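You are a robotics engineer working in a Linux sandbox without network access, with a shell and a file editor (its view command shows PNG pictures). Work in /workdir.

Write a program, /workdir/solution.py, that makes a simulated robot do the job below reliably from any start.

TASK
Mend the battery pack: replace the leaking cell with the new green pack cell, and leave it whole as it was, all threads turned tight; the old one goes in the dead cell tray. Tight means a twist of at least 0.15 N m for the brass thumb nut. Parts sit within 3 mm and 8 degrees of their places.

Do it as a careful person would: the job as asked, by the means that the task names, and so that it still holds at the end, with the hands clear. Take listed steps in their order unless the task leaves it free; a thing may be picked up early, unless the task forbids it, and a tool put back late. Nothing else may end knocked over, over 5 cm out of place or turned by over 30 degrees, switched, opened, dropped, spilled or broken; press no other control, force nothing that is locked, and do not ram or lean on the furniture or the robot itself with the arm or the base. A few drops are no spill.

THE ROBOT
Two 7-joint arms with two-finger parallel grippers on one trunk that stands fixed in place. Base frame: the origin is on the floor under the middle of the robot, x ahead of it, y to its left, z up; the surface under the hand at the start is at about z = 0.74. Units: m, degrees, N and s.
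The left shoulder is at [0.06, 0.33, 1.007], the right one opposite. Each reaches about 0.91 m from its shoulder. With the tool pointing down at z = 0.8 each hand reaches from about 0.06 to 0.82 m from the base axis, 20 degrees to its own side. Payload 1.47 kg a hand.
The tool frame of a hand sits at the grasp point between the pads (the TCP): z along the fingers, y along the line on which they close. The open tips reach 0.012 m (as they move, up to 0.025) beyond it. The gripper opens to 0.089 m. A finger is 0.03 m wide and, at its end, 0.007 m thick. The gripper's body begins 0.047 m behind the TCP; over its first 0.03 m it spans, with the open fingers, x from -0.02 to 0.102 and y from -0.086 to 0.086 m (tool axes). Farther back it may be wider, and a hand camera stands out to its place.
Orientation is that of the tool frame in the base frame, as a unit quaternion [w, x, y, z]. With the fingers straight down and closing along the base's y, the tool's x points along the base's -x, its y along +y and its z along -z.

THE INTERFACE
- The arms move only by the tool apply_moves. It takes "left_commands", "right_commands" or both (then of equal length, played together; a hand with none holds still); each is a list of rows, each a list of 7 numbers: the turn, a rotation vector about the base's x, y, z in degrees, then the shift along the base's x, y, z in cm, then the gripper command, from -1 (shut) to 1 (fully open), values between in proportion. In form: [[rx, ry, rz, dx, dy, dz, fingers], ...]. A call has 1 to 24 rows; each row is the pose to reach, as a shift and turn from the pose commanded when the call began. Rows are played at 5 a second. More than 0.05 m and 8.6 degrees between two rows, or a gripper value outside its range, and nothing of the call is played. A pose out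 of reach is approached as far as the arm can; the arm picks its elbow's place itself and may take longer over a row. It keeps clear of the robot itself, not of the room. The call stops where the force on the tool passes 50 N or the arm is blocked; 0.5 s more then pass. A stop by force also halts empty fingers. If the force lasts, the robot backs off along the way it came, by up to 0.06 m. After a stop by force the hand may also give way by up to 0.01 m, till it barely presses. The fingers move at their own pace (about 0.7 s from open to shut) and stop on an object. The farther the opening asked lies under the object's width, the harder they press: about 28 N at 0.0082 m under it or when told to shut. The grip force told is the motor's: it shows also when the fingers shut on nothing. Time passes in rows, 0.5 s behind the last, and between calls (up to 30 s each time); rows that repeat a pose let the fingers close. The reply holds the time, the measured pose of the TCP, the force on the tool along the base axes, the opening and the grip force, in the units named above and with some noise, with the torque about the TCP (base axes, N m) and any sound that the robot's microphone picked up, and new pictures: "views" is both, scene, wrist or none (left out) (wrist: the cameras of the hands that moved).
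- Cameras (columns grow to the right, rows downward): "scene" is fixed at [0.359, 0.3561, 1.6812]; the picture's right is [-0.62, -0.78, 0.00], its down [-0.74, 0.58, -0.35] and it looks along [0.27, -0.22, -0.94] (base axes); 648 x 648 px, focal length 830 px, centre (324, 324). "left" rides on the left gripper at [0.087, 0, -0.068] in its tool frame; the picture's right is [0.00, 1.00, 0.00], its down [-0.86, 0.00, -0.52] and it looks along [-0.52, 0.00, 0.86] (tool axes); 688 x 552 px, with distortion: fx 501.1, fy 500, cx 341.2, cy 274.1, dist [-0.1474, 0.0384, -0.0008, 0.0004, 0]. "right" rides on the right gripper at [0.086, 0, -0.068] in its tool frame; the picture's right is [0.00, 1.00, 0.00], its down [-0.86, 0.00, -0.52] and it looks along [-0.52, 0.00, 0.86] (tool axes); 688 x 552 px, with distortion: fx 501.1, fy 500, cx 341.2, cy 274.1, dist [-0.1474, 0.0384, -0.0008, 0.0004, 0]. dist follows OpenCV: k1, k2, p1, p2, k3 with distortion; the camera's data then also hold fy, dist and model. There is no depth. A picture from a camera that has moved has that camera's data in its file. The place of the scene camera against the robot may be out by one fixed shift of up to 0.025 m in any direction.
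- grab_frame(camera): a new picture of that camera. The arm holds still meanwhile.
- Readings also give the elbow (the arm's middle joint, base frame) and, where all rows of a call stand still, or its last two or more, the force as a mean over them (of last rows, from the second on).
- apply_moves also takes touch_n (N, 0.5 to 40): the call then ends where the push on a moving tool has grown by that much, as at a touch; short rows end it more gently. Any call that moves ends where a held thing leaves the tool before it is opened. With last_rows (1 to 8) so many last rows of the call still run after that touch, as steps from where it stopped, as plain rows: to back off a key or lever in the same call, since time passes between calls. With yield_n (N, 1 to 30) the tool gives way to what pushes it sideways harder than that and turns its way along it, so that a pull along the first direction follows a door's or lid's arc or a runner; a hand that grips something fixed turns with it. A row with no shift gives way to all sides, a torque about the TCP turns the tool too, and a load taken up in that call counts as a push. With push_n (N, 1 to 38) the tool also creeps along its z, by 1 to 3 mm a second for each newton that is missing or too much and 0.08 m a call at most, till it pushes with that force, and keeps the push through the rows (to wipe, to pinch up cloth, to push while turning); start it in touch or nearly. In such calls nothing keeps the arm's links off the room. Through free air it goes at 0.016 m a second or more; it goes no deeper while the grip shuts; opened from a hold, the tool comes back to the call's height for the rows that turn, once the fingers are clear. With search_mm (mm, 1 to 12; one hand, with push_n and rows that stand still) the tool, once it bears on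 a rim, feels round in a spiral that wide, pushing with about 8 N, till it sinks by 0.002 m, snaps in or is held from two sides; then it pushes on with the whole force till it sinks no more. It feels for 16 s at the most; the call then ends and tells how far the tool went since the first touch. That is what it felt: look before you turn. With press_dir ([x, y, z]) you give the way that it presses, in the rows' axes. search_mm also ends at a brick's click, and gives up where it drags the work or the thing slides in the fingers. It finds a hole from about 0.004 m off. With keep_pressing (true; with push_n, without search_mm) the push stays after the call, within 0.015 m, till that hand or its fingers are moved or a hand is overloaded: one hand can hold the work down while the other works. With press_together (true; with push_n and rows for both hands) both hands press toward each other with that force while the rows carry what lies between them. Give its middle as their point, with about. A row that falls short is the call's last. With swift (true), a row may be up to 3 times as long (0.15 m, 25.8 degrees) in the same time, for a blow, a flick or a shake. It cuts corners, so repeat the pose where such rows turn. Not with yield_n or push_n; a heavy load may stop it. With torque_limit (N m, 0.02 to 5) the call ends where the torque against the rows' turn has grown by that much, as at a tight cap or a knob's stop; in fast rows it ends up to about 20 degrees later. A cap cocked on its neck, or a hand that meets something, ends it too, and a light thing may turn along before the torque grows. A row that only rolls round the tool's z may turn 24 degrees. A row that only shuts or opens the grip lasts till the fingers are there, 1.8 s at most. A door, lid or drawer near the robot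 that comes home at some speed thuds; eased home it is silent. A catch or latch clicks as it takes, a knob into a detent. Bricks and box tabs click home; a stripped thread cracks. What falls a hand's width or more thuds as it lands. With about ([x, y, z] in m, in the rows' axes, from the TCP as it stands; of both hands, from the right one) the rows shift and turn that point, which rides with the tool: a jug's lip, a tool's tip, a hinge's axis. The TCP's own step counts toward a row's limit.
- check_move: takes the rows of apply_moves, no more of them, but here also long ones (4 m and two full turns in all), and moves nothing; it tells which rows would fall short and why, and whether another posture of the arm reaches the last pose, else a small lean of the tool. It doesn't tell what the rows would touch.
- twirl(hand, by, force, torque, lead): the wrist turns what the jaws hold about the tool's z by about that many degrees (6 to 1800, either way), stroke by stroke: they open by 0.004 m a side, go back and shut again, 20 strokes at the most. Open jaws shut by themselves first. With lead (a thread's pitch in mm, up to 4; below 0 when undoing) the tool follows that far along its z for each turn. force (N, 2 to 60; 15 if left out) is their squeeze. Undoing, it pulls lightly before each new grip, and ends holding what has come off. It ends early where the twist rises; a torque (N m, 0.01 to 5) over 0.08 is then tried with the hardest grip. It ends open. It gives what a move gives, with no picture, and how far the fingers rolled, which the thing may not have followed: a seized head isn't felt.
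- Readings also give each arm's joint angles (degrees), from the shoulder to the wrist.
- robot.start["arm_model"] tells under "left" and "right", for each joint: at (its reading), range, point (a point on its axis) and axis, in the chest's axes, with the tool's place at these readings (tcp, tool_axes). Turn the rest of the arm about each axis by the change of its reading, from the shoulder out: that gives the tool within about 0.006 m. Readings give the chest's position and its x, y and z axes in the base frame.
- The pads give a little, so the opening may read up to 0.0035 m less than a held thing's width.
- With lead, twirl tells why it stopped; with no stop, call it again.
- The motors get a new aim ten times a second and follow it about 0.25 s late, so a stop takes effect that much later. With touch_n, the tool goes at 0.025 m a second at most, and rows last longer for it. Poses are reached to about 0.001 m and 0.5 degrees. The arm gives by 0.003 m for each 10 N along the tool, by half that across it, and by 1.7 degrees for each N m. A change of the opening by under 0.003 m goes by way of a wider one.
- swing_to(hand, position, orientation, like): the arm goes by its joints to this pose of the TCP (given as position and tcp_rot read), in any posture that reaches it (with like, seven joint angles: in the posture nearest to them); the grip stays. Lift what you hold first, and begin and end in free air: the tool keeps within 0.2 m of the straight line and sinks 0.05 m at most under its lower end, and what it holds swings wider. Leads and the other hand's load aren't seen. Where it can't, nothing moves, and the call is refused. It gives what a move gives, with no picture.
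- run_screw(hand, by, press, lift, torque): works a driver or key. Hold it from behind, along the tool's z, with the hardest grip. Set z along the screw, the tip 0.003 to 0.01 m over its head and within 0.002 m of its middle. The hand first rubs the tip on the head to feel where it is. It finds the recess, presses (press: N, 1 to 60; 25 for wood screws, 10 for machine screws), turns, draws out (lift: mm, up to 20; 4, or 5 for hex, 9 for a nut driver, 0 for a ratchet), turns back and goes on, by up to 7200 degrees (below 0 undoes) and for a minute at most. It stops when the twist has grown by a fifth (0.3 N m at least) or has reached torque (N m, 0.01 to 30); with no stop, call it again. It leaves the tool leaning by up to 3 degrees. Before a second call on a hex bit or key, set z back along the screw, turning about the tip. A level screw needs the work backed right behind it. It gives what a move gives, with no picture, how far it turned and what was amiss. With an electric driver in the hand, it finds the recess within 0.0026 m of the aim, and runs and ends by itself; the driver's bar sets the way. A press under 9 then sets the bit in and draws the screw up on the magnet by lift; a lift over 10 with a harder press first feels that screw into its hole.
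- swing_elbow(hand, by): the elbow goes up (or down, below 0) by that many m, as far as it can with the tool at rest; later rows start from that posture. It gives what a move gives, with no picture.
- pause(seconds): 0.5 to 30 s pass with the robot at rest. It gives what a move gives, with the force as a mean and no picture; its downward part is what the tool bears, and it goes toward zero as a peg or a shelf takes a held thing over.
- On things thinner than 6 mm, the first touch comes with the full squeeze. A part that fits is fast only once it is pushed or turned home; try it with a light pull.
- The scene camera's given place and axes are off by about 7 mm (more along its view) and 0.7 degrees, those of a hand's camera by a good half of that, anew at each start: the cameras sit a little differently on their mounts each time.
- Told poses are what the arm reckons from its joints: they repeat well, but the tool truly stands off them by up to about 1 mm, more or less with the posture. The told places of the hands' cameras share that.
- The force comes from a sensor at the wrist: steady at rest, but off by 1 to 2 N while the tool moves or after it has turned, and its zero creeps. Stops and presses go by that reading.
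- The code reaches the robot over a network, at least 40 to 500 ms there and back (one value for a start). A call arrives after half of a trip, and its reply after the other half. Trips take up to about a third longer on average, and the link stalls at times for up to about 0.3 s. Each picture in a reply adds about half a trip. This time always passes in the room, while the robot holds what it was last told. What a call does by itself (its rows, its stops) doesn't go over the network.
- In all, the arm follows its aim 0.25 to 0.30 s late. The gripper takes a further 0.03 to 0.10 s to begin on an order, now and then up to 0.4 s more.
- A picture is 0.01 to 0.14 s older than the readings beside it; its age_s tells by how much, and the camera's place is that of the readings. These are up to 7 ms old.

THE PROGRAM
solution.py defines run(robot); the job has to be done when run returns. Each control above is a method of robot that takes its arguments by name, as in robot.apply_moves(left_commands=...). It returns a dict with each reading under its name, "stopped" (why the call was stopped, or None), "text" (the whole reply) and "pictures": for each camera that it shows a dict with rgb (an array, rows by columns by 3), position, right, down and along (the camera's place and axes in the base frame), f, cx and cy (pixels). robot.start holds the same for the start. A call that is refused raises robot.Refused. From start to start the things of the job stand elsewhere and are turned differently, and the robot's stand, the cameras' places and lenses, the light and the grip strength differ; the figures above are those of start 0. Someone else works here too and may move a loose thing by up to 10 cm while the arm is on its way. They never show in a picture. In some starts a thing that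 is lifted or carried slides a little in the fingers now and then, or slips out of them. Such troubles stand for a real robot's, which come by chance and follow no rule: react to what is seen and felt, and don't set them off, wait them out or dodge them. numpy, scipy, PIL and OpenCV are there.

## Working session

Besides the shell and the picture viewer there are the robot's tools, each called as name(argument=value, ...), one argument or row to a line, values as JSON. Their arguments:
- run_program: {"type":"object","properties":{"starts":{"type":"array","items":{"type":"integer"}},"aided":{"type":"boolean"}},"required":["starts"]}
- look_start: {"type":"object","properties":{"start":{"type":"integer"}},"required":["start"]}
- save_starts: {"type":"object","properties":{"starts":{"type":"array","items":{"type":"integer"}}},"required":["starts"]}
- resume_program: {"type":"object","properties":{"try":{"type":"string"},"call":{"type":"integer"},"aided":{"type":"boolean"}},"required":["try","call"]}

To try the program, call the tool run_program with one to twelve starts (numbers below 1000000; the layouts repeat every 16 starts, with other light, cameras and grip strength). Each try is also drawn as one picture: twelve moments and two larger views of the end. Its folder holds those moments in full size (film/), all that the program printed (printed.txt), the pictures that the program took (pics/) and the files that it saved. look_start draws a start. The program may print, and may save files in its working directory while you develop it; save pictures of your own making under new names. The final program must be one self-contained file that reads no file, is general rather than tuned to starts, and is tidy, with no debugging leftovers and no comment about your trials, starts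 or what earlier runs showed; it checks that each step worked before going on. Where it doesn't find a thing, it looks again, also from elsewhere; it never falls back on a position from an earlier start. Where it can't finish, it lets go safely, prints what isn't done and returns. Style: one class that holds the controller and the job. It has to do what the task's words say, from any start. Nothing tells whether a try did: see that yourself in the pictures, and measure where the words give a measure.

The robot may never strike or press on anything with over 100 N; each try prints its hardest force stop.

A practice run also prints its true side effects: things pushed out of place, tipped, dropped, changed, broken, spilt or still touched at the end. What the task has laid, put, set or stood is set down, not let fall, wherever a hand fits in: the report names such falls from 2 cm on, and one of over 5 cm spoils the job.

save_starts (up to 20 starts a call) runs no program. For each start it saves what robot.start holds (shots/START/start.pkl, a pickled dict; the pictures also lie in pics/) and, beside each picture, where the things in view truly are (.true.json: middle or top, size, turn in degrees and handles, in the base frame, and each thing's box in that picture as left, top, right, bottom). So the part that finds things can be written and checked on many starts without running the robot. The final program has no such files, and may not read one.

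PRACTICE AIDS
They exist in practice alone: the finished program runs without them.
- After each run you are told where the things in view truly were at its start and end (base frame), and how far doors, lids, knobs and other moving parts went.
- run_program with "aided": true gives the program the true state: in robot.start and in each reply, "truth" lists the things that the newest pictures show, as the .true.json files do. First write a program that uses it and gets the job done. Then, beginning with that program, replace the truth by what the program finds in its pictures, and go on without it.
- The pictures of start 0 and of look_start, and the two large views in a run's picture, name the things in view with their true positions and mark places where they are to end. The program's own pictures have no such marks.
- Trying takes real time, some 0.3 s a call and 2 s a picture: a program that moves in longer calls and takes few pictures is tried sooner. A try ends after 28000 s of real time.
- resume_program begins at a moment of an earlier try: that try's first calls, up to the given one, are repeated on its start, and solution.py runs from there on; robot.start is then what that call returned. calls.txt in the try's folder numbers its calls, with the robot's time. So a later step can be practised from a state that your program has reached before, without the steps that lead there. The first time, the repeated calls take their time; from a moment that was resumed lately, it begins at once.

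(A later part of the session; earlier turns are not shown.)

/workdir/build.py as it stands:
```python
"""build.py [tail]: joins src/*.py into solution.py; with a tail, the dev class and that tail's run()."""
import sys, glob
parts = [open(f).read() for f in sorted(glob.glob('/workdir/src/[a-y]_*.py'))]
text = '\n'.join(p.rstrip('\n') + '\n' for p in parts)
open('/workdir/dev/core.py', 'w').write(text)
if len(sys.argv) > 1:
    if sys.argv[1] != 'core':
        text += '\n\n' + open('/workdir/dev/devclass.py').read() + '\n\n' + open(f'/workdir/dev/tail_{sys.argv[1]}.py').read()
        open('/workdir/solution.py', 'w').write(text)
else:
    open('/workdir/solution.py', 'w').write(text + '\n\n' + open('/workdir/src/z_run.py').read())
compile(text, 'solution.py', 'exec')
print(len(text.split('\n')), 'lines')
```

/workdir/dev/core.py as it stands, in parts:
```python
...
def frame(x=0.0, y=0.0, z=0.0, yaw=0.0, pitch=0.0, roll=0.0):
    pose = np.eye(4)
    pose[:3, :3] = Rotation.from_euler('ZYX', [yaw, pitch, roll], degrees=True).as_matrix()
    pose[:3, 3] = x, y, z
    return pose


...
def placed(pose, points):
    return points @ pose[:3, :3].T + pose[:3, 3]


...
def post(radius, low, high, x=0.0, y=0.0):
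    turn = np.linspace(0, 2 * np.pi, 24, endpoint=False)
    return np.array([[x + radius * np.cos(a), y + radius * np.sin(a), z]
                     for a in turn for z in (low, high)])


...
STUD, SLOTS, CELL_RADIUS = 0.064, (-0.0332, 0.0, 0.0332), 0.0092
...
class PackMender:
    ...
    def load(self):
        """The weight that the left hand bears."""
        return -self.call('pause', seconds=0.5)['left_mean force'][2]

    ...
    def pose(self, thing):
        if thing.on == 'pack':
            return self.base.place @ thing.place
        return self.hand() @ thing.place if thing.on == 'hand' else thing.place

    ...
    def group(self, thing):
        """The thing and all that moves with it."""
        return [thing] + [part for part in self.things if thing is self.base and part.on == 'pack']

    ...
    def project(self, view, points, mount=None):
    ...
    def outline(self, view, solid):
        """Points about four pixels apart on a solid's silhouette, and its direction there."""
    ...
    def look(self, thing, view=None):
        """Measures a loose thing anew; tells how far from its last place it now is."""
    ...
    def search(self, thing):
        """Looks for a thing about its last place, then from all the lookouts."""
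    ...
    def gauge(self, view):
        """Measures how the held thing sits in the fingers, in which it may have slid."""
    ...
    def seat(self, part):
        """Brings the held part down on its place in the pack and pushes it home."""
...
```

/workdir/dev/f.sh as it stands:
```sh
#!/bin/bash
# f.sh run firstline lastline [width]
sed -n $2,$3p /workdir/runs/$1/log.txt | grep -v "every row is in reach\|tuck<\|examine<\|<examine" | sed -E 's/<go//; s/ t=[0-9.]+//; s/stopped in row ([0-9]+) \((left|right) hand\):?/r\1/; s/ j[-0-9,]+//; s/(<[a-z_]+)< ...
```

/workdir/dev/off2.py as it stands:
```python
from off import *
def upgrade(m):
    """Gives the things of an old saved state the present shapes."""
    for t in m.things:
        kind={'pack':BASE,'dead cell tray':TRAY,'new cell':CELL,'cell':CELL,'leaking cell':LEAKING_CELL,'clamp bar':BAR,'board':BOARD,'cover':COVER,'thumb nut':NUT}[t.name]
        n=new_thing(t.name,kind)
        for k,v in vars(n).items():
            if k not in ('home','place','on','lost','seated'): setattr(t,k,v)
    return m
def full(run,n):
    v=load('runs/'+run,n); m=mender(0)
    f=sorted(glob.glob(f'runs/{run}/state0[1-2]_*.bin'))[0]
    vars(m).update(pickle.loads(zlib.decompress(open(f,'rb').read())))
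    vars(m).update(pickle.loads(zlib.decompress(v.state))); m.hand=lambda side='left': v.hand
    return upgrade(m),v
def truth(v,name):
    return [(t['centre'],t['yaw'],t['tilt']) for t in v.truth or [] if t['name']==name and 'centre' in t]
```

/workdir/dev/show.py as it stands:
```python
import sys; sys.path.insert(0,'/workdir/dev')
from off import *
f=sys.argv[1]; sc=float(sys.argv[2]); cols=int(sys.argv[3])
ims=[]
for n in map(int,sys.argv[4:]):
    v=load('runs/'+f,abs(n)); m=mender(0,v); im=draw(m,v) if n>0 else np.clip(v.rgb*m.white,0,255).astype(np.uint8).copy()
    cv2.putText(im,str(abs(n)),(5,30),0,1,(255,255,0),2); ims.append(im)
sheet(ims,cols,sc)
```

```bash
cd /workdir && grep -n "== STEP" runs/024_start7/log.txt | tail -8; n=$(grep -n "== STEP 15" runs/024_start7/log.txt | cut -d: -f1); dev/f.sh 024_start7 $n $((n+110)) 190
```

```text
601:== STEP 12 fit the clamp bar call 451 t=830.5
643:== STEP 13 fit the board call 483 t=881.6
681:== STEP 14 fit the cover call 511 t=927.1
722:== STEP 15 tighten the thumb nut call 543 t=977.8
879:== STEP 16 tighten the thumb nut call 650 t=1228.4
1035:== STEP 17 tighten the thumb nut call 756 t=1481.4
1070:== STEP 18 push the pack back call 781 t=1525.8
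1071:== STEP 19 draw the hands back call 781 t=1525.8
== STEP 15 tighten the thumb nut call 543
544 fingers<reach_for [2] l[0.4788 0.1202 0.8659 | -105.9 -0.0 -0.3] F[-0.2, 0.1, 0.2] T-0.01 w0.0464 sw24
   chose [0.5810 0.2310 0.7687 | -105.0 0.0 0.0] [0.03   0.0283 0.0281 0.0266]
546 move<travel [7] l[0.5809 0.2308 0.8709 | -104.9 0.1 -0.1] F[0.1, 0.0, -0.3] T0.01 w0.0464 sw30
547 move<travel [3] l[0.5812 0.2310 0.8338 | -104.9 0.1 -0.1] F[-0.1, 0.3, 0.1] T0.0 w0.0464 sw31
548 VIEW 76 look<reach_for
   fit thumb nut(table) v[76] [0.5810 0.2317 0.7407 | -105.0 0.0 0.0] sup 0.82 seen 1.00 d [-0.0007 -0.0002 0.0000 | 0.0 0.0 0.0]
549 move<creep [15, 2.5] l[0.5806 0.2312 0.7690 | -105.4 0.2 0.3] F[0.3, -0.1, 0.2] T0.0 w0.0464 sw32
550 VIEW 77 look<reach_for
   fit thumb nut(table) v[77] [0.5812 0.2318 0.7407 | -105.6 0.0 0.0] sup 0.73 seen 1.00 d [-0.0001 0.0001 0.0000 | -0.7 0.0 0.0]
551 move<settle [2] l[0.5816 0.2324 0.7691 | -105.4 -0.4 -0.0] F[0.2, -0.2, -0.2] T0.01 w0.0464 sw32
552 move<settle [2] l[0.5808 0.2315 0.7684 | -105.8 0.1 -0.1] F[0.0, -0.3, -0.4] T0.0 w0.0464 sw32
553 fingers<grip [2] l[0.5808 0.2315 0.7683 | -105.8 0.1 -0.1] F[0.0, -0.2, -0.4] T0.01 w0.0236 sw32
554 load<pick_up pause[0.5] l[0.5808 0.2315 0.7683 | -105.8 0.1 -0.2] F[0.0, -0.2, -0.4] T0.01 w0.0236 sw32
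555 feel<pick_up [17, 20] l[0.5813 0.2316 0.7876 | -105.8 0.1 -0.1] F[0.3, 0.2, 0.0] T0.0 w0.0236 sw31
556 load<pick_up pause[0.5] l[0.5812 0.2316 0.7874 | -105.8 0.1 -0.2] F[0.3, 0.2, 0.1] T0.0 w0.0236 sw31
557 move<pick_up [2] l[0.5810 0.2319 0.7989 | -105.8 0.1 -0.2] F[0.5, -0.1, -0.2] T0.0 w0.0236 sw32
558 move<travel [7] l[0.5812 0.2317 0.8708 | -105.8 0.1 -0.2] F[0.1, -0.2, -0.2] T-0.01 w0.0236 sw30
560 move<travel [10] l[0.4955 0.1816 0.8704 | -164.7 -0.1 0.2] F[0.5, 0.1, 0.0] T-0.01 w0.0236 sw24
561 VIEW 78 aim<seat
   gauge thumb nut v78 [0.0011 -0.0000 -0.0276 | 0.0 -0.7 -0.0] d[ 1.3 -0.  -0. ] sup 0.80 score 28/20
   fit pack(table) v[78] [0.4792 0.1198 0.7407 | -106.0 0.0 0.0] sup 0.74 seen 0.64 d [0.0002 0.0005 0.0000 | -0.3 0.0 0.0]
   fit studs(pack) v[78] [0.4798 0.1203 0.7407 | -106.0 0.0 0.0] sup 0.85 seen 1.00 d [-0.0007 0.0004 -0.0000 | 0.0 0.0 0.0]
562 move<settle [2] l[0.4980 0.1823 0.8623 | -165.4 0.9 -0.1] F[0.5, -0.1, 0.3] T-0.01 w0.0236 sw25 cpu1.1
563 move<creep [5, 2.5] l[0.4982 0.1814 0.8449 | -165.4 0.9 -0.1] F[0.0, -0.1, -0.5] T0.0 w0.0236 sw25
564 VIEW 79 aim<seat
   gauge thumb nut v79 [0.0013 -0.0002 -0.0280 | 0.0 -0.7 -0.0] d[ 0.2 -0.2 -0.4] sup 0.64 score 19/18
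   fit pack(table) v[79] [0.4794 0.1203 0.7407 | -106.0 0.0 0.0] sup 0.70 seen 0.53 d [0.0001 -0.0004 0.0000 | -0.0 0.0 0.0]
   fit studs(pack) v[79] [0.4797 0.1204 0.7407 | -106.0 0.0 0.0] sup 0.82 seen 0.53 d [-0.0001 0.0002 -0.0000 | 0.0 0.0 0.0]
565 feel<seat [16, 2.5] l[0.4981 0.1818 0.8396 | -165.4 0.8 -0.1] F[-0.5, 0.1, 0.1] T0.0 w0.0236 sw25 STOP r7 
566 move<seat [4] l[0.4986 0.1814 0.8626 | -165.4 0.9 -0.1] F[0.1, -0.2, -0.4] T0.0 w0.0236 sw24
567 move<travel [2] l[0.4986 0.1826 0.8634 | -165.4 0.3 0.2] F[0.0, 0.2, -0.7] T-0.01 w0.0236 sw24
568 VIEW 80 aim<seat
   gauge thumb nut v80 [0.0014 -0.0003 -0.0279 | 0.0 -0.9 -0.0] d[ 0.1 -0.1  0.2] sup 0.74 score 25/22
   fit pack(table) v[80] [0.4796 0.1206 0.7407 | -106.0 0.0 0.0] sup 0.70 seen 0.63 d [-0.0001 -0.0001 0.0000 | -0.0 0.0 0.0]
   fit studs(pack) v[80] [0.4796 0.1205 0.7407 | -106.0 0.0 0.0] sup 0.88 seen 1.00 d [0.0000 -0.0000 0.0000 | 0.0 0.0 0.0]
569 move<settle [2] l[0.4982 0.1816 0.8620 | -165.4 0.9 -0.1] F[0.1, 0.1, -0.1] T0.0 w0.0236 sw24
570 move<creep [5, 2.5] l[0.4982 0.1819 0.8449 | -165.4 0.9 -0.1] F[-0.4, -0.4, -1.0] T0.0 w0.0236 sw25
571 VIEW 81 aim<seat
   gauge thumb nut v81 [0.0011 -0.0004 -0.0279 | 0.0 -0.7 -0.0] d[-0.3 -0.1 -0.1] sup 0.71 score 24/20
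   fit pack(table) v[81] [0.4799 0.1201 0.7407 | -106.0 0.0 0.0] sup 0.65 seen 0.53 d [0.0003 0.0004 0.0000 | 0.1 0.0 0.0]
   fit studs(pack) v[81] [0.4800 0.1202 0.7407 | -106.0 0.0 0.0] sup 0.80 seen 0.56 d [-0.0001 0.0001 0.0000 | 0.0 0.0 0.0]
572 feel<seat [16, 2.5] l[0.4980 0.1818 0.8395 | -165.4 0.8 -0.1] F[-0.1, -0.4, 0.2] T0.0 w0.0236 sw25 STOP r7 
573 move<seat [4] l[0.4977 0.1817 0.8631 | -165.4 0.9 -0.1] F[0.0, 0.2, -0.1] T0.0 w0.0236 sw23
574 move<travel [2] l[0.4982 0.1806 0.8625 | -165.4 0.9 -0.1] F[0.2, 0.1, 0.1] T0.0 w0.0236 sw23
575 VIEW 82 aim<seat
   gauge thumb nut v82 [0.0013 -0.0004 -0.0279 | 0.0 -1.1 -0.0] d[ 0.2 -0.   0.1] sup 0.78 score 28/24
   fit pack(table) v[82] [0.4800 0.1205 0.7407 | -106.0 0.0 0.0] sup 0.66 seen 0.62 d [-0.0003 -0.0000 0.0000 | -0.1 0.0 0.0]
   fit studs(pack) v[82] [0.4799 0.1203 0.7407 | -106.0 0.0 0.0] sup 0.88 seen 1.00 d [0.0002 -0.0001 0.0000 | 0.0 0.0 0.0]
576 move<creep [5, 2.5] l[0.4980 0.1806 0.8444 | -165.4 1.1 0.5] F[-0.1, 0.0, -0.2] T-0.01 w0.0236 sw24
577 VIEW 83 aim<seat
   gauge thumb nut v83 [0.0008 -0.0004 -0.0276 | 0.0 -0.5 -0.0] d[-0.5  0.   0.3] sup 0.68 score 22/15
   fit pack(table) v[83] [0.4799 0.1201 0.7407 | -106.0 0.0 0.0] sup 0.67 seen 0.54 d [0.0002 0.0001 0.0000 | 0.0 0.0 0.0]
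   fit studs(pack) v[83] [0.4800 0.1202 0.7407 | -106.0 0.0 0.0] sup 0.82 seen 0.56 d [-0.0001 0.0001 -0.0000 | 0.0 0.0 0.0]
578 move<settle [2] l[0.4982 0.1793 0.8444 | -165.4 0.3 -0.3] F[-0.1, 0.0, -0.3] T-0.01 w0.0236 sw24
579 move<settle [2] l[0.4969 0.1804 0.8442 | -165.4 0.8 -0.1] F[0.3, 0.4, -0.5] T-0.01 w0.0236 sw24
580 move<settle [2] l[0.4981 0.1796 0.8442 | -165.4 0.6 0.4] F[-0.2, 0.0, -0.5] T0.0 w0.0236 sw24
581 feel<seat [16, 2.5] l[0.4986 0.1796 0.8405 | -165.4 0.5 0.3] F[0.4, 0.2, 0.2] T0.0 w0.0236 sw24 STOP r6 
582 move<seat [4] l[0.4986 0.1799 0.8618 | -165.3 0.3 0.3] F[0.3, 0.2, -0.7] T0.0 w0.0236 sw23
583 move<travel [2] l[0.4986 0.1829 0.8627 | -165.3 0.4 -0.2] F[0.1, 0.3, -0.3] T0.0 w0.0236 sw23
584 VIEW 84 aim<seat
   gauge thumb nut v84 [0.0013 -0.0003 -0.0276 | 0.0 -0.8 0.0] d[ 0.5  0.  -0. ] sup 0.82 score 30/20
   fit pack(table) v[84] [0.4797 0.1204 0.7407 | -106.0 0.0 0.0] sup 0.68 seen 0.62 d [-0.0001 -0.0003 0.0000 | -0.0 0.0 0.0]
   fit studs(pack) v[84] [0.4796 0.1203 0.7407 | -106.0 0.0 0.0] sup 0.87 seen 1.00 d [0.0000 -0.0001 0.0000 | 0.0 0.0 0.0]
585 move<creep [5, 2.5] l[0.4989 0.1831 0.8440 | -165.3 0.9 0.0] F[0.2, -0.2, -0.2] T0.0 w0.0236 sw24
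586 VIEW 85 aim<seat
   gauge thumb nut v85 [0.0009 -0.0003 -0.0273 | 0.0 -0.6 -0.0] d[-0.3  0.   0.3] sup 0.75 score 25/20
   fit pack(table) v[85] [0.4798 0.1200 0.7407 | -106.0 0.0 0.0] sup 0.66 seen 0.52 d [0.0003 0.0003 0.0000 | 0.1 0.0 0.0]
   fit studs(pack) v[85] [0.4798 0.1200 0.7407 | -106.0 0.0 0.0] sup 0.82 seen 0.56 d [0.0000 0.0000 0.0000 | 0.0 0.0 0.0]
587 feel<seat [16, 2.5] l[0.4989 0.1831 0.8402 | -165.3 0.9 0.0] F[0.4, 0.1, -0.1] T0.0 w0.0236 sw24 STOP r5 
588 move<seat [4] l[0.4985 0.1837 0.8622 | -165.3 0.9 0.0] F[0.0, 0.2, -0.4] T0.0 w0.0236 sw22
589 move<travel [2] l[0.4995 0.1804 0.8622 | -165.3 0.9 0.0] F[-0.2, 0.3, -0.3] T0.0 w0.0236 sw22
590 VIEW 86 aim<seat
   gauge thumb nut v86 [0.0010 -0.0004 -0.0275 | 0.0 -0.7 -0.0] d[ 0.1 -0.  -0.2] sup 0.77 score 27/23
   fit pack(table) v[86] [0.4796 0.1203 0.7407 | -106.0 0.0 0.0] sup 0.70 seen 0.62 d [-0.0003 -0.0003 0.0000 | -0.0 0.0 0.0]
   fit studs(pack) v[86] [0.4795 0.1203 0.7407 | -106.0 0.0 0.0] sup 0.88 seen 1.00 d [0.0001 -0.0001 0.0000 | 0.0 0.0 0.0]
591 move<settle [2] l[0.4995 0.1813 0.8620 | -165.3 0.9 0.0] F[0.0, 0.1, -0.5] T0.0 w0.0236 sw22
592 move<creep [5, 2.5] l[0.4993 0.1809 0.8438 | -165.3 0.4 0.3] F[-0.4, -0.2, -0.4] T0.0 w0.0236 sw23
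593 VIEW 87 aim<seat
   gauge thumb nut v87 [0.0010 -0.0005 -0.0277 | 0.0 -0.6 0.0] d[ 0.  -0.1 -0.2] sup 0.68 score 22/21
   fit pack(table) v[87] [0.4798 0.1204 0.7407 | -106.0 0.0 0.0] sup 0.66 seen 0.53 d [-0.0001 0.0003 0.0000 | -0.0 0.0 0.0]
   fit studs(pack) v[87] [0.4799 0.1204 0.7407 | -106.0 0.0 0.0] sup 0.88 seen 0.47 d [-0.0001 0.0001 0.0000 | 0.0 0.0 0.0]
594 move<settle [2] l[0.4993 0.1809 0.8448 | -165.4 0.6 -0.2] F[-0.2, 0.3, -0.4] T0.0 w0.0236 sw23
595 feel<seat [16, 2.5] l[0.4995 0.1810 0.8403 | -165.4 0.6 -0.2] F[0.3, -0.5, 0.0] T0.0 w0.0236 sw24 STOP r6 
596 move<seat [4] l[0.4995 0.1818 0.8622 | -165.3 0.6 -0.2] F[0.3, -0.3, -0.7] T-0.01 w0.0236 sw22
597 move<travel [2] l[0.4973 0.1816 0.8621 | -165.4 0.6 -0.2] F[-0.1, -0.2, -0.6] T0.0 w0.0236 sw22
598 VIEW 88 aim<seat
   gauge thumb nut v88 [0.0009 -0.0005 -0.0276 | 0.0 -1.0 0.0] d[-0.1 -0.   0.1] sup 0.75 score 25/23
   fit pack(table) v[88] [0.4799 0.1203 0.7407 | -106.0 0.0 0.0] sup 0.66 seen 0.62 d [0.0001 -0.0000 0.0000 | -0.1 0.0 0.0]
   fit studs(pack) v[88] [0.4798 0.1203 0.7407 | -106.0 0.0 0.0] sup 0.87 seen 1.00 d [0.0000 -0.0001 0.0000 | 0.0 0.0 0.0]
599 move<settle [2] l[0.4961 0.1822 0.8630 | -165.3 1.2 0.0] F[0.2, 0.1, -0.6] T0.0 w0.0236 sw21
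600 move<settle [2] l[0.4963 0.1812 0.8616 | -165.4 1.1 -0.1] F[0.2, 0.1, -0.7] T0.0 w0.0236 sw21
601 move<settle [2] l[0.4972 0.1820 0.8627 | -165.4 1.2 0.0] F[0.0, -0.3, -0.5] T0.0 w0.0236 sw21
602 move<creep [5, 2.5] l[0.4966 0.1817 0.8446 | -165.4 1.2 0.0] F[0.1, 0.3, -0.3] T0.0 w0.0236 sw22
603 VIEW 89 aim<seat
   gauge thumb nut v89 [0.0009 -0.0005 -0.0279 | 0.0 -0.6 0.0] d[ 0.  -0.  -0.3] sup 0.77 score 27/21
   fit pack(table) v[89] [0.4797 0.1203 0.7407 | -106.0 0.0 0.0] sup 0.68 seen 0.55 d [0.0000 -0.0000 0.0000 | 0.0 0.0 0.0]
   fit studs(pack) v[89] [0.4799 0.1204 0.7407 | -106.0 0.0 0.0] sup 0.85 seen 0.72 d [-0.0002 0.0002 0.0000 | 0.0 0.0 0.0]
604 feel<seat [16, 2.5] l[0.4964 0.1821 0.8347 | -165.3 1.0 0.0] F[-0.2, -0.2, 0.3] T0.02 w0.0236 sw23 STOP r10
   gap of thumb nut: 4.09 mm
605 fingers<release [2] l[0.4963 0.1821 0.8347 | -165.7 1.0 0.0] F[-0.3, -0.1, 0.3] T0.01 w0.0355 sw23
   chose [0.4976 0.1820 0.8348 | -165.4 0.0 0.0] [0.015  0.0149 0.0149 0.0149]
607 move<travel [4] l[0.4972 0.1825 0.9002 | -165.2 -0.2 0.3] F[-0.5, -0.2, 0.5] T0.0 w0.0355 sw17
608 VIEW 90 look<reach_for
   fit pack(table) v[90] [0.4799 0.1213 0.7407 | -105.5 0.0 0.0] sup 0.69 seen 0.82 d [-0.0008 -0.0003 0.0000 | 0.5 0.0 0.0]
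609 move<creep [15, 2.5] l[0.4975 0.1823 0.8343 | -165.2 -0.1 -0.2] F[0.7, 0.0, -0.6] T0.0 w0.0355 sw23
610 VIEW 91 look<reach_for
   fit pack(table) v[91] [0.4796 0.1208 0.7407 | -105.4 0.0 0.0] sup 0.49 seen 0.52 d [0.0006 -0.0001 0.0000 | 0.2 0.0 0.0]
```

```bash
cd /workdir && cat > tmp/t1.py <<'E'
import sys; sys.path.insert(0,'dev')
from off2 import *
m,v=full('024_start7',79)
for t in v.truth: 
    if t['name'] in ('brass thumb nut','battery pack','battery pack cover','battery pack base') or 'pack' in t['name']: print(t)
E
python build.py core >/dev/null; python tmp/t1.py; python dev/show.py 024_start7 1 2 79 89 -79 -89
```

```text
{'name': 'battery pack base', 'centre': [0.48, 0.119, 0.776], 'size': [0.154, 0.128, 0.072], 'yaw': -106.0, 'tilt': 0, 'foot_top_z': [0.74, 0.812]}
{'name': 'battery pack cover', 'centre': [0.48, 0.119, 0.789], 'size': [0.154, 0.128, 0.066], 'yaw': -106.0, 'tilt': 0, 'foot_top_z': [0.756, 0.822]}
{'name': 'green pack cell', 'centre': [0.48, 0.119, 0.761], 'size': [0.065, 0.018, 0.018], 'yaw': -105.0, 'tilt': 34, 'foot_top_z': [0.748, 0.774]}
{'name': 'brass thumb nut', 'centre': [0.499, 0.181, 0.824], 'size': [0.024, 0.024, 0.015], 'yaw': 24.0, 'tilt': 1, 'foot_top_z': [0.816, 0.832]}
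{'name': 'brass thumb nut', 'centre': [0.617, 0.179, 0.747], 'size': [0.024, 0.024, 0.015], 'yaw': 166.0, 'tilt': 0, 'foot_top_z': [0.74, 0.755]}
{'name': 'battery pack leaflet', 'centre': [0.822, 0.212, 0.873], 'size': [0.42, 0.193, 0.265], 'yaw': -91.0, 'tilt': 0, 'foot_top_z': [0.74, 1.005]}
```

View /workdir/tmp/v.png

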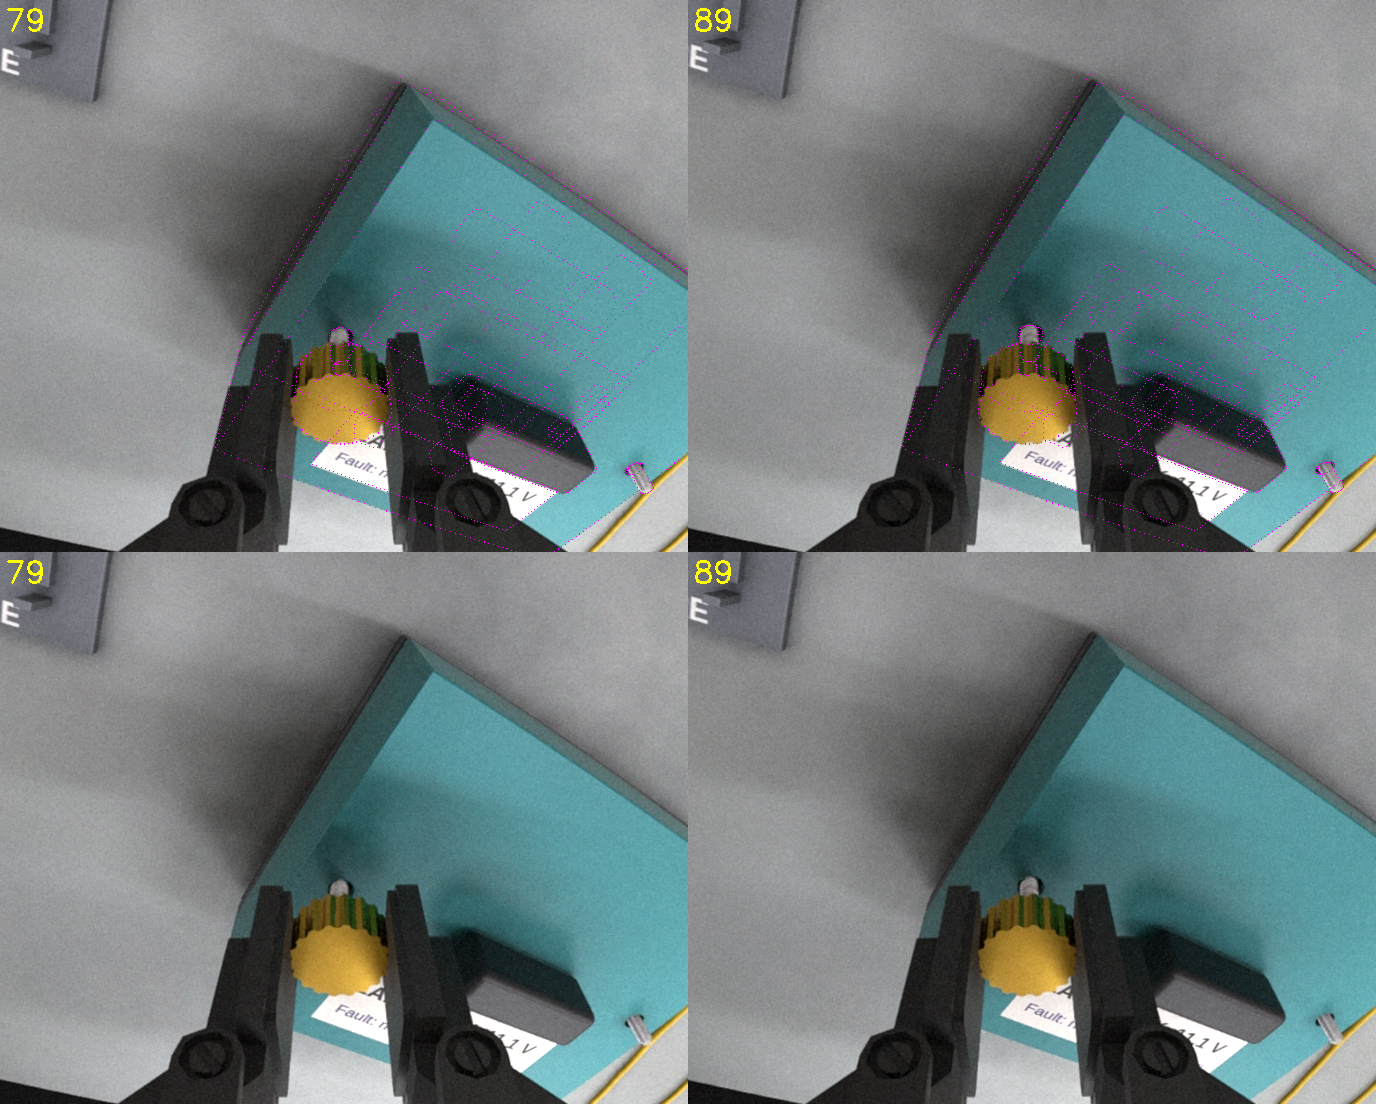

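```bash
cd /workdir && cat > tmp/t2.py <<'E'
import sys,re; sys.path.insert(0,'dev')
from off2 import *
import glob,os
rows=[]
for d in sorted(glob.glob('runs/024_start*')):
    run=os.path.basename(d)
    L=open(d+'/log.txt').read().split('\n')
    for i,l in enumerate(L):
        if 'feel<seat' in l:
            # last view before
            j=i
            while 'VIEW' not in L[j]: j-=1
            if 'gauge thumb nut' not in L[j+1]: continue
            n=int(re.search(r'VIEW (\d+)',L[j]).group(1))
            g=[float(x) for x in re.search(r'v\d+ \[(\S+) (\S+) (\S+) \|',L[j+1]).groups()]
            st=[x for x in L[j:i] if 'fit studs' in x][0]
            sp=[float(x) for x in re.search(r'\] \[(\S+) (\S+) (\S+) \| (\S+)',st).groups()]
            v=load('runs/'+run,n)
            hp=[float(x) for x in re.search(r'l\[(\S+) (\S+) (\S+) \| (\S+) (\S+) (\S+)\]',l).groups()]
            H=v.hand; Hf=frame(*hp)
            T=v.truth
            base=[t for t in T if t['name']=='battery pack base']
            nuts=[t for t in T if t['name']=='brass thumb nut']
            if not base or not nuts: continue
            base=base[0]; nut=min(nuts,key=lambda t: norm(np.array(t['centre'])-H[:3,3]))
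            B=frame(*base['centre'][:2],0.74,base['yaw'])
            studs=placed(B,np.array([[.064,0,.072],[-.064,0,.072]])); stud=min(studs,key=lambda s:norm(s-H[:3,3]))
            es=min(placed(frame(*sp),np.array([[.064,0,.072],[-.064,0,.072]])),key=lambda s:norm(s-H[:3,3]))
            R=H[:3,:3].T
            en=placed(H,np.array(g)+(0,0,.0076))
            gap=(Hf[2,3]+g[2]-sp[2]-.062)*1e3
            ok=gap<7.5
            shift=Hf[:3,3]-H[:3,3]; shift=(placed(Hf,np.array(g))-placed(H,np.array(g)))
            rows.append([int(run.split('start')[1]),ok,gap,*(R@(en-nut['centre'])*1e3),*(R@(es-stud)*1e3)[:2],*(R@(np.array(nut['centre'])+shift-stud)*1e3)[:2],*(R@(placed(Hf,np.array(g))-es)*1e3)[:2]])
rows=np.array(rows); np.set_printoptions(precision=2,suppress=True,linewidth=200)
print('start ok gap | nut est-true xyz | stud est-true xy | true nut-stud xy | est nut-stud xy')
for s in np.unique(rows[:,0]): print(len(rows[rows[:,0]==s]),rows[rows[:,0]==s].mean(0))
print(rows.mean(0))
print(rows[rows[:,1]==1])
np.save('tmp/seat.npy',rows)
import matplotlib; 
E
python tmp/t2.py 2>&1 | head -60
```

```text
start ok gap | nut est-true xyz | stud est-true xy | true nut-stud xy | est nut-stud xy
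7 [ 2.    0.29  8.41 -0.93  0.78  1.21 -2.37  0.73 -1.28 -0.3   0.16 -0.25]
12 [ 4.    0.17  8.85  0.21  1.05  0.67 -1.24  0.94 -1.28 -0.03  0.17  0.08]
12 [ 7.    0.17  8.79  0.89 -0.61  0.74 -0.63 -1.19 -1.53 -0.55 -0.02  0.03]
18 [ 8.    0.06  8.62  0.47  1.23 -0.85 -2.53  1.77 -2.77  0.49  0.22 -0.04]
12 [10.    0.17  8.87  1.23  1.15  0.59 -1.1   1.46 -2.42  0.29 -0.09 -0.03]
12 [12.    0.17  8.88  0.4  -0.87  0.86 -1.99 -0.54 -2.34  0.53  0.05  0.19]
12 [13.    0.17  9.    0.45  0.28  0.74 -1.26  0.93 -1.66  0.54  0.05 -0.11]
7 [15.    0.29  8.24  0.13  0.01  0.57 -2.2  -0.   -2.16  0.03  0.17  0.05]
[ 8.86  0.16  8.74  0.45  0.43  0.44 -1.65  0.61 -2.01  0.18  0.09 -0.  ]
[[10.    1.    5.3   0.87  1.35  1.01 -0.72  0.99  0.12 -1.16  1.71 -0.8 ]
 [10.    1.    5.2   1.11  1.79  1.5  -1.15  1.92 -0.61 -0.06  1.65 -0.19]
 [12.    1.    4.2   0.84 -1.06  1.17 -1.55 -1.01 -0.17 -0.41  2.23 -0.46]
 [12.    1.    7.3   0.87 -1.    0.48 -2.48 -0.69 -0.78  0.01  2.57 -0.3 ]
 [13.    1.    4.7   0.34  0.37  0.51 -1.11  1.01  0.15 -0.83  1.6  -1.47]
 [13.    1.    5.2   0.09 -0.08  1.52 -1.59  0.74  0.42  0.11  2.1  -0.71]
 [15.    1.    5.1  -1.07  0.27  1.2  -1.43 -0.79  0.25 -1.17  0.61 -0.11]
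 [15.    1.    4.3   0.3  -0.18  0.63 -2.74 -0.04 -1.41 -0.29  1.63 -0.43]
 [ 2.    1.    6.   -1.62  0.85  1.8  -2.68  0.63  0.05 -1.32  1.12 -1.09]
 [ 2.    1.    5.   -0.38  0.49  1.31 -2.32  1.18 -1.44  0.05  0.51 -0.65]
 [ 4.    1.    5.3  -0.46  1.15  1.43 -1.5   0.92  0.92 -0.73  1.96 -0.5 ]
 [ 4.    1.    4.2   0.97  1.48  0.56 -1.14  0.73  0.48 -0.82  2.59 -0.06]
 [ 7.    1.    4.1   0.95 -0.3   0.31 -0.27 -1.38  0.37 -2.04  1.59 -0.96]
 [ 7.    1.    4.9   0.03 -0.82  0.88 -1.06 -1.29  0.51 -1.3   1.6  -0.84]
 [ 8.    1.    4.1  -0.42  0.89 -0.38 -2.65  1.33 -0.37  0.26  1.86 -0.19]]
Traceback (most recent call last):
  File "/workdir/tmp/t2.py", line 41, in <module>
    import matplotlib;
    ^^^^^^^^^^^^^^^^^
ModuleNotFoundError: No module named 'matplotlib'
```

```bash
cd /workdir && cat > tmp/t3.py <<'E'
import sys,re; sys.path.insert(0,'dev')
from off2 import *
out=[]
for run,n in (('024_start7',78),('024_start7',79),('024_start7',89)):
    m,v=full(run,n)
    m.gauge(v); m.look(m.base,v)
    fit=m.fit([m.studs],[v],m.studs.slack,reaches=(8,4,3))
    c=m.project(v,m.pose(m.held)[:3,3][None])[0].astype(int)
    x0,y0=c[0]-70,c[1]-70; S=4
    im=cv2.resize(v.rgb[y0:y0+170,x0:x0+140].astype(np.uint8),None,fx=S,fy=S,interpolation=cv2.INTER_CUBIC)
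    for solids,col in (([placed(fit.pose,s) for s,_ in m.studs.shape],(255,0,255)),([s for s,_ in m.solids([m.held])][:3],(0,255,0))):
        for s in solids:
            for p in m.project(v,m.outline(v,s)[0]):
                cv2.circle(im,(int((p[0]-x0+.5)*S),int((p[1]-y0+.5)*S)),2,col,-1)
    out.append(im)
cv2.imwrite('tmp/v.png',np.hstack(out)[...,::-1])
E
python tmp/t3.py
```

```text
(no output)
```

View /workdir/tmp/v.png

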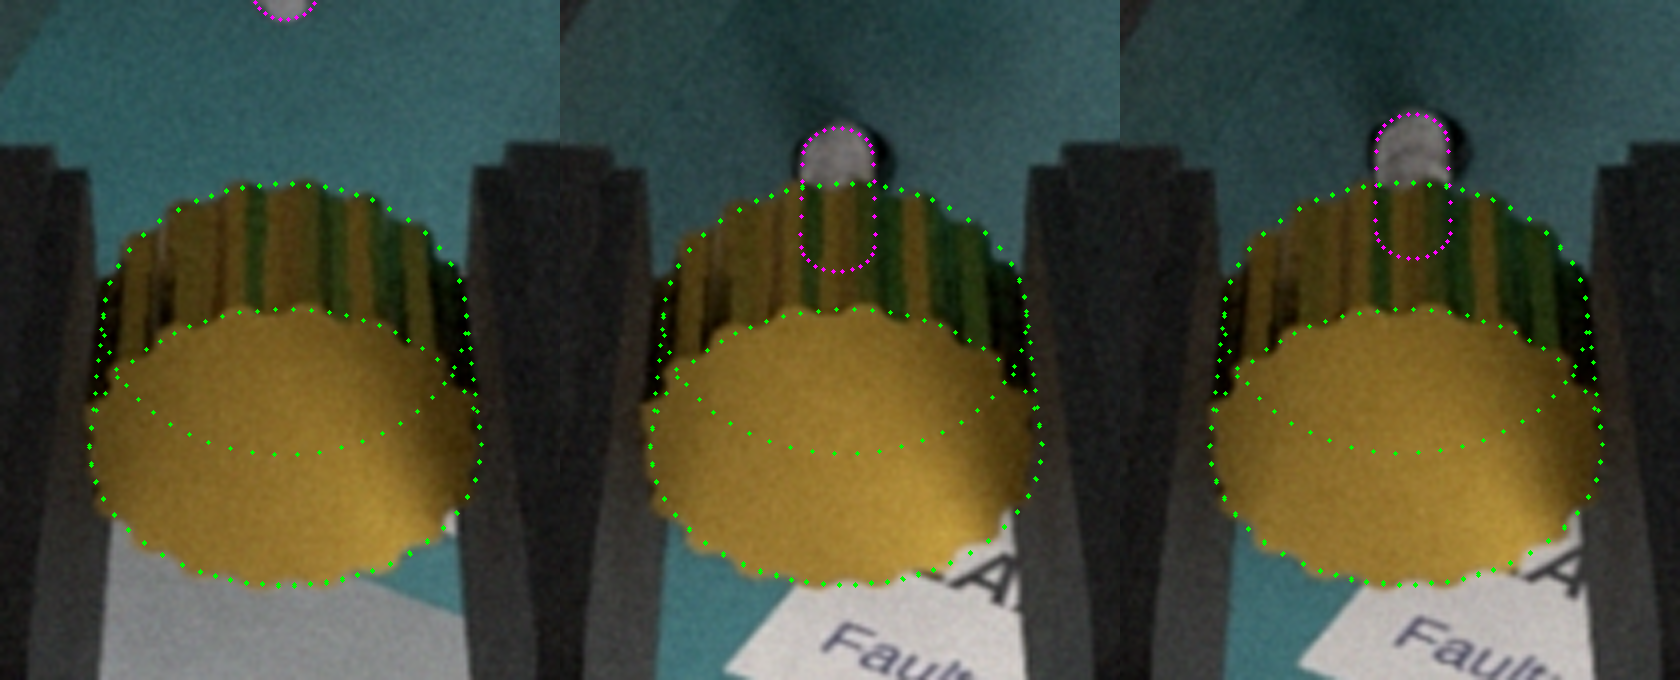

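```bash
cd /workdir && cat > tmp/t4.py <<'E'
import sys,re; sys.path.insert(0,'dev')
from off2 import *
import glob,os
variants={'cur':(0.0625,0.0721),'lo60':(0.0600,0.0721),'top69':(0.069,0.0721),'top':(0.0721,0.0721),'top66':(0.066,0.0721)}
rows=[]
for d in sorted(glob.glob('runs/024_start*')):
    run=os.path.basename(d)
    L=open(d+'/log.txt').read().split('\n')
    k=0
    for j,l in enumerate(L):
        if 'VIEW' in l and 'aim<seat' in l and 'gauge thumb nut' in L[j+1]:
            k+=1
            if k%12 not in (1,2,3,4,9,10): continue
            n=int(re.search(r'VIEW (\d+)',l).group(1))
            m,v=full(run,n); H=v.hand; R=H[:3,:3].T
            m.gauge(v); m.look(m.base,v)
            T=v.truth
            base=[t for t in T if t['name']=='battery pack base']; nuts=[t for t in T if t['name']=='brass thumb nut']
            if not base or not nuts: continue
            base=base[0]; nut=min(nuts,key=lambda t: norm(np.array(t['centre'])-H[:3,3]))
            S=np.array([[.064,0,.072],[-.064,0,.072]])
            near=lambda P:min(placed(P,S),key=lambda s:norm(s-H[:3,3]))
            stud=near(frame(*base['centre'][:2],0.74,base['yaw']))
            en=placed(m.pose(m.held),m.held.middle*0+(0,0,.0076))-nut['centre']
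            row=[int(run.split('start')[1]),H[2,3]>0.853,*(R@(en-(near(m.base.place)-stud))*1e3)[:2]]
            for name,(lo,hi) in variants.items():
                m.studs.shape=[(post(0.0025,lo,hi,x),'steel') for x in (-STUD,STUD)]
                fit=m.fit([m.studs],[v],m.studs.slack,reaches=(8,4,3))
                row+=[*(R@(en-(near(fit.pose)-stud))*1e3)[:2],fit.support]
            rows.append(row)
rows=np.array(rows); np.set_printoptions(precision=2,suppress=True,linewidth=200)
print('start high | pack xy |',list(variants))
for h in (1,0):
    r=rows[rows[:,1]==h]
    for s in np.unique(r[:,0]): print(r[r[:,0]==s].mean(0))
    print('mean',r.mean(0)); print('std ',r.std(0))
E
python tmp/t4.py
```

```text
Traceback (most recent call last):
  File "/workdir/tmp/t4.py", line 16, in <module>
    m.gauge(v); m.look(m.base,v)
                ~~~~~~^^^^^^^^^^
  File "/workdir/dev/core.py", line 955, in look
    raise RuntimeError(f'the {thing.name} is not where it was')
RuntimeError: the pack is not where it was
```

```bash
cd /workdir && python - <<'E'
s=open('tmp/t4.py').read()
s=s.replace("            m.gauge(v); m.look(m.base,v)\n","            try: m.gauge(v); m.look(m.base,v)\n            except RuntimeError: print('lost',run,n); continue\n")
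open('tmp/t4.py','w').write(s)
E
python tmp/t4.py
```

```text
lost 024_start2 122
start high | pack xy | ['cur', 'lo60', 'top69', 'top', 'top66']
[ 2.    1.    0.98 -0.15  0.98  0.31  0.89  0.43  0.31  0.74  0.9   0.33  0.68  0.88  0.33  0.59  1.    0.36  0.65]
[ 4.    1.    1.58 -0.24  1.53 -0.11  0.99  1.16 -0.07  0.63  1.58 -0.06  0.71  1.61 -0.09  0.65  1.57 -0.07  0.72]
[7.   1.   1.31 0.53 1.34 0.51 0.93 1.21 0.55 0.56 1.57 0.56 0.64 1.52 0.52 0.55 1.72 0.56 0.63]
[ 8.    1.    2.72 -0.86  2.48 -0.65  0.98  1.92 -0.6   0.67  2.5  -0.58  0.69  2.53 -0.56  0.67  2.66 -0.59  0.69]
[10.    1.    2.31 -0.53  2.12 -0.84  0.8   1.21 -0.84  0.5   2.18 -0.89  0.53  2.56 -0.91  0.45  3.21 -0.97  0.6 ]
[12.    1.    1.8  -0.31  1.84 -0.05  0.88  1.62  0.04  0.58  2.06  0.05  0.63  1.86 -0.05  0.45  2.08  0.06  0.68]
[13.    1.    1.72 -1.01  1.71 -0.93  0.9   1.35 -0.87  0.61  1.83 -0.89  0.6   1.98 -0.9   0.56  2.07 -0.9   0.6 ]
[15.    1.    2.42  0.27  2.45  0.56  0.98  2.13  0.6   0.55  2.65  0.62  0.7   2.63  0.63  0.68  2.76  0.64  0.69]
mean [ 8.85  1.    1.92 -0.36  1.86 -0.23  0.92  1.42 -0.19  0.61  1.96 -0.19  0.65  2.   -0.21  0.58  2.19 -0.2   0.66]
std  [3.8  0.   0.91 0.8  0.82 0.77 0.09 0.85 0.77 0.09 0.85 0.78 0.09 0.86 0.79 0.13 0.95 0.79 0.1 ]
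[ 2.    0.    0.99 -0.17  1.25 -0.12  0.51 -0.32 -0.22  0.51  0.85  0.16  0.01  1.38  0.24  0.12  2.67  0.25  0.34]
[ 4.    0.    1.22  0.18  1.37  0.07  0.47 -0.29  0.12  0.47  1.22  0.18  0.    1.22  0.18  0.    2.86  0.08  0.35]
[ 7.    0.    1.49  0.48  1.65  0.5   0.71 -0.05  0.25  0.56  1.04  0.1   0.21  1.14 -0.    0.23  2.86  0.65  0.39]
[ 8.    0.    2.52 -0.59  2.87 -0.73  0.55  1.09 -0.62  0.57  2.52 -0.59  0.    2.52 -0.59  0.    4.32 -0.75  0.33]
[10.    0.    2.11 -0.71  2.4  -0.52  0.53  0.43 -0.47  0.54  2.06 -0.47  0.16  2.08  0.28  0.13  3.53 -0.37  0.37]
[12.    0.    1.85 -0.28  1.99 -0.33  0.64  0.6  -0.52  0.55  1.81 -0.42  0.27  1.24 -0.42  0.27  3.27 -0.01  0.46]
[13.    0.    1.6  -0.7   1.75 -0.71  0.59  0.07 -0.88  0.51  2.45 -1.2   0.18  2.51 -0.29  0.21  4.34 -0.92  0.56]
[15.    0.    1.89  0.07  2.02  0.01  0.57  0.3  -0.08  0.57  1.89  0.07  0.    1.89  0.07  0.    4.35  0.15  0.5 ]
mean [ 8.85  0.    1.78 -0.25  2.   -0.28  0.57  0.3  -0.33  0.54  1.81 -0.33  0.11  1.81 -0.12  0.12  3.58 -0.18  0.41]
std  [3.8  0.   0.8  0.64 0.82 0.63 0.11 0.8  0.63 0.07 0.97 0.92 0.18 0.96 0.9  0.2  1.44 0.86 0.2 ]
```

```bash
cd /workdir && cat > tmp/t5.py <<'E'
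import sys,re; sys.path.insert(0,'dev')
from off2 import *
import glob,os,collections
res=collections.defaultdict(list)
for d in sorted(glob.glob('runs/024_start*')):
    run=os.path.basename(d)
    L=open(d+'/log.txt').read().split('\n')
    for j,l in enumerate(L):
        mm=re.match(r'   fit (thumb nut|pack|new cell|board|clamp bar|cover)\(table\) v\[(\d+)\] \[(\S+) (\S+) (\S+) \| (\S+) (\S+) (\S+)\] sup (\S+)',l)
        if not mm or float(mm.group(9))<0.5: continue
        name,n=mm.group(1),int(mm.group(2)); P=frame(*map(float,mm.groups()[2:8]))
        v=pickle.load(open(f'{d}/v/{n:03d}.pkl','rb')); H=v['hand']
        tn={'cover': 'battery pack cover', 'thumb nut': 'brass thumb nut', 'board': 'protection board', 'clamp bar': 'cell clamp bar', 'new cell': 'green pack cell','pack':'battery pack base'}[name]
        c=[t for t in v['truth'] or [] if t['name']==tn and 'centre' in t]
        if not c or H[2,2]<0.99: continue
        t=min(c,key=lambda t:norm(np.array(t['centre'][:2])-P[:2,3]))
        e=np.r_[P[:2,3]-t['centre'][:2],0]
        if norm(e)>0.006: continue
        band='low' if H[2,3]<0.80 else 'mid' if H[2,3]<0.87 else 'high'
        res[name,band].append([*(H[:3,:3].T@e*1e3)[:2],*e[:2]*1e3,(P[2,3]-0.74)*1e3])
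np.set_printoptions(precision=2,suppress=True,linewidth=200)
for k in sorted(res): r=np.array(res[k]); print(k,len(r),'hand xy, base xy, z',r.mean(0),r.std(0))
E
python tmp/t5.py; grep -h "mount" runs/024_start*/log.txt | awk 'NR%2==0'; grep -h "top of" runs/024_start*/log.txt | awk '{k=$3" "$4; if ($4 ~ /^-?[0-9]/) k=$3; print k, $(NF-1)}' | sort | awk '{k=$1; s[k]+=$NF; n[k]++} END {for (k in s) print k, s[k]/n[k], n[k]}'
```

```text
('board', 'low') 9 hand xy, base xy, z [ 0.2  -0.02  0.41 -0.26  0.3 ] [0.9  1.02 1.06 0.72 0.26]
('board', 'mid') 11 hand xy, base xy, z [-0.42  0.07  0.54 -0.13  0.39] [0.87 0.85 0.8  0.85 0.24]
('clamp bar', 'high') 3 hand xy, base xy, z [-0.45  0.43  2.33 -0.27 35.13] [1.84 1.48 0.62 0.25 9.  ]
('clamp bar', 'low') 17 hand xy, base xy, z [ 0.46 -0.16  0.48 -0.39  1.02] [1.22 1.11 1.22 1.04 0.28]
('clamp bar', 'mid') 28 hand xy, base xy, z [ 0.36 -0.08  0.38 -0.59  8.79] [ 1.4   0.96  1.29  0.92 14.44]
('cover', 'high') 9 hand xy, base xy, z [-0.2   0.6   0.31 -0.17  1.59] [0.92 0.96 1.19 0.78 2.73]
('cover', 'mid') 9 hand xy, base xy, z [-0.01  0.53  0.14 -0.22  1.59] [0.89 0.87 1.09 0.75 2.73]
('new cell', 'low') 5 hand xy, base xy, z [ 0.8   0.39  0.38 -0.6   0.92] [1.1  0.86 0.94 1.17 0.82]
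('new cell', 'mid') 8 hand xy, base xy, z [ 0.96  0.6   0.88 -0.3   0.49] [1.12 0.85 1.1  1.09 0.25]
('pack', 'high') 182 hand xy, base xy, z [-0.16  0.64  1.05 -0.35  0.63] [1.34 1.24 1.22 1.04 0.22]
('pack', 'low') 20 hand xy, base xy, z [ 0.64  0.81  0.33 -0.61  0.6 ] [1.09 1.16 1.52 0.9  0.2 ]
('pack', 'mid') 305 hand xy, base xy, z [-0.66  0.49  1.11 -0.2   0.63] [1.25 1.08 1.1  0.96 0.23]
('thumb nut', 'low') 21 hand xy, base xy, z [ 0.76  0.27  0.87 -0.37  0.62] [1.   0.84 0.92 0.79 0.21]
('thumb nut', 'mid') 21 hand xy, base xy, z [ 0.53  0.26  0.82 -0.3   0.62] [1.02 0.85 0.86 0.78 0.21]
   mount [0.0010 0.0006 -0.0019 | -0.1 0.1 0.6] table 0.7406
   mount [-0.0004 0.0068 0.0042 | -0.3 0.3 0.6] table 0.7404999999999999
   mount [0.0020 0.0015 0.0073 | -0.4 -0.4 -0.2] table 0.7406
   mount [-0.0001 -0.0032 -0.0010 | -0.2 -0.3 -0.0] table 0.7411
   mount [0.0035 -0.0036 -0.0076 | 0.3 0.1 0.1] table 0.7404
   mount [-0.0002 0.0026 -0.0004 | 0.2 0.1 -0.2] table 0.7407
   mount [-0.0041 0.0020 0.0048 | -0.3 0.4 -0.1] table 0.7404999999999999
   mount [-0.0001 0.0043 0.0039 | -0.5 -0.3 0.1] table 0.7407
   mount [0.0023 0.0033 -0.0037 | 0.4 -0.4 0.2] table 0.7407
   mount [0.0044 0.0022 0.0033 | -0.2 -0.3 0.3] table 0.7408
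   mount [0.0005 0.0002 -0.0029 | 0.4 0.1 -0.0] table 0.7407
   mount [0.0061 -0.0060 -0.0083 | 0.1 0.1 -0.2] table 0.7403
board: -0.55 8
new -1.51111 9
cover: 0.34 20
thumb -1.26667 24
clamp -0.7375 16
```

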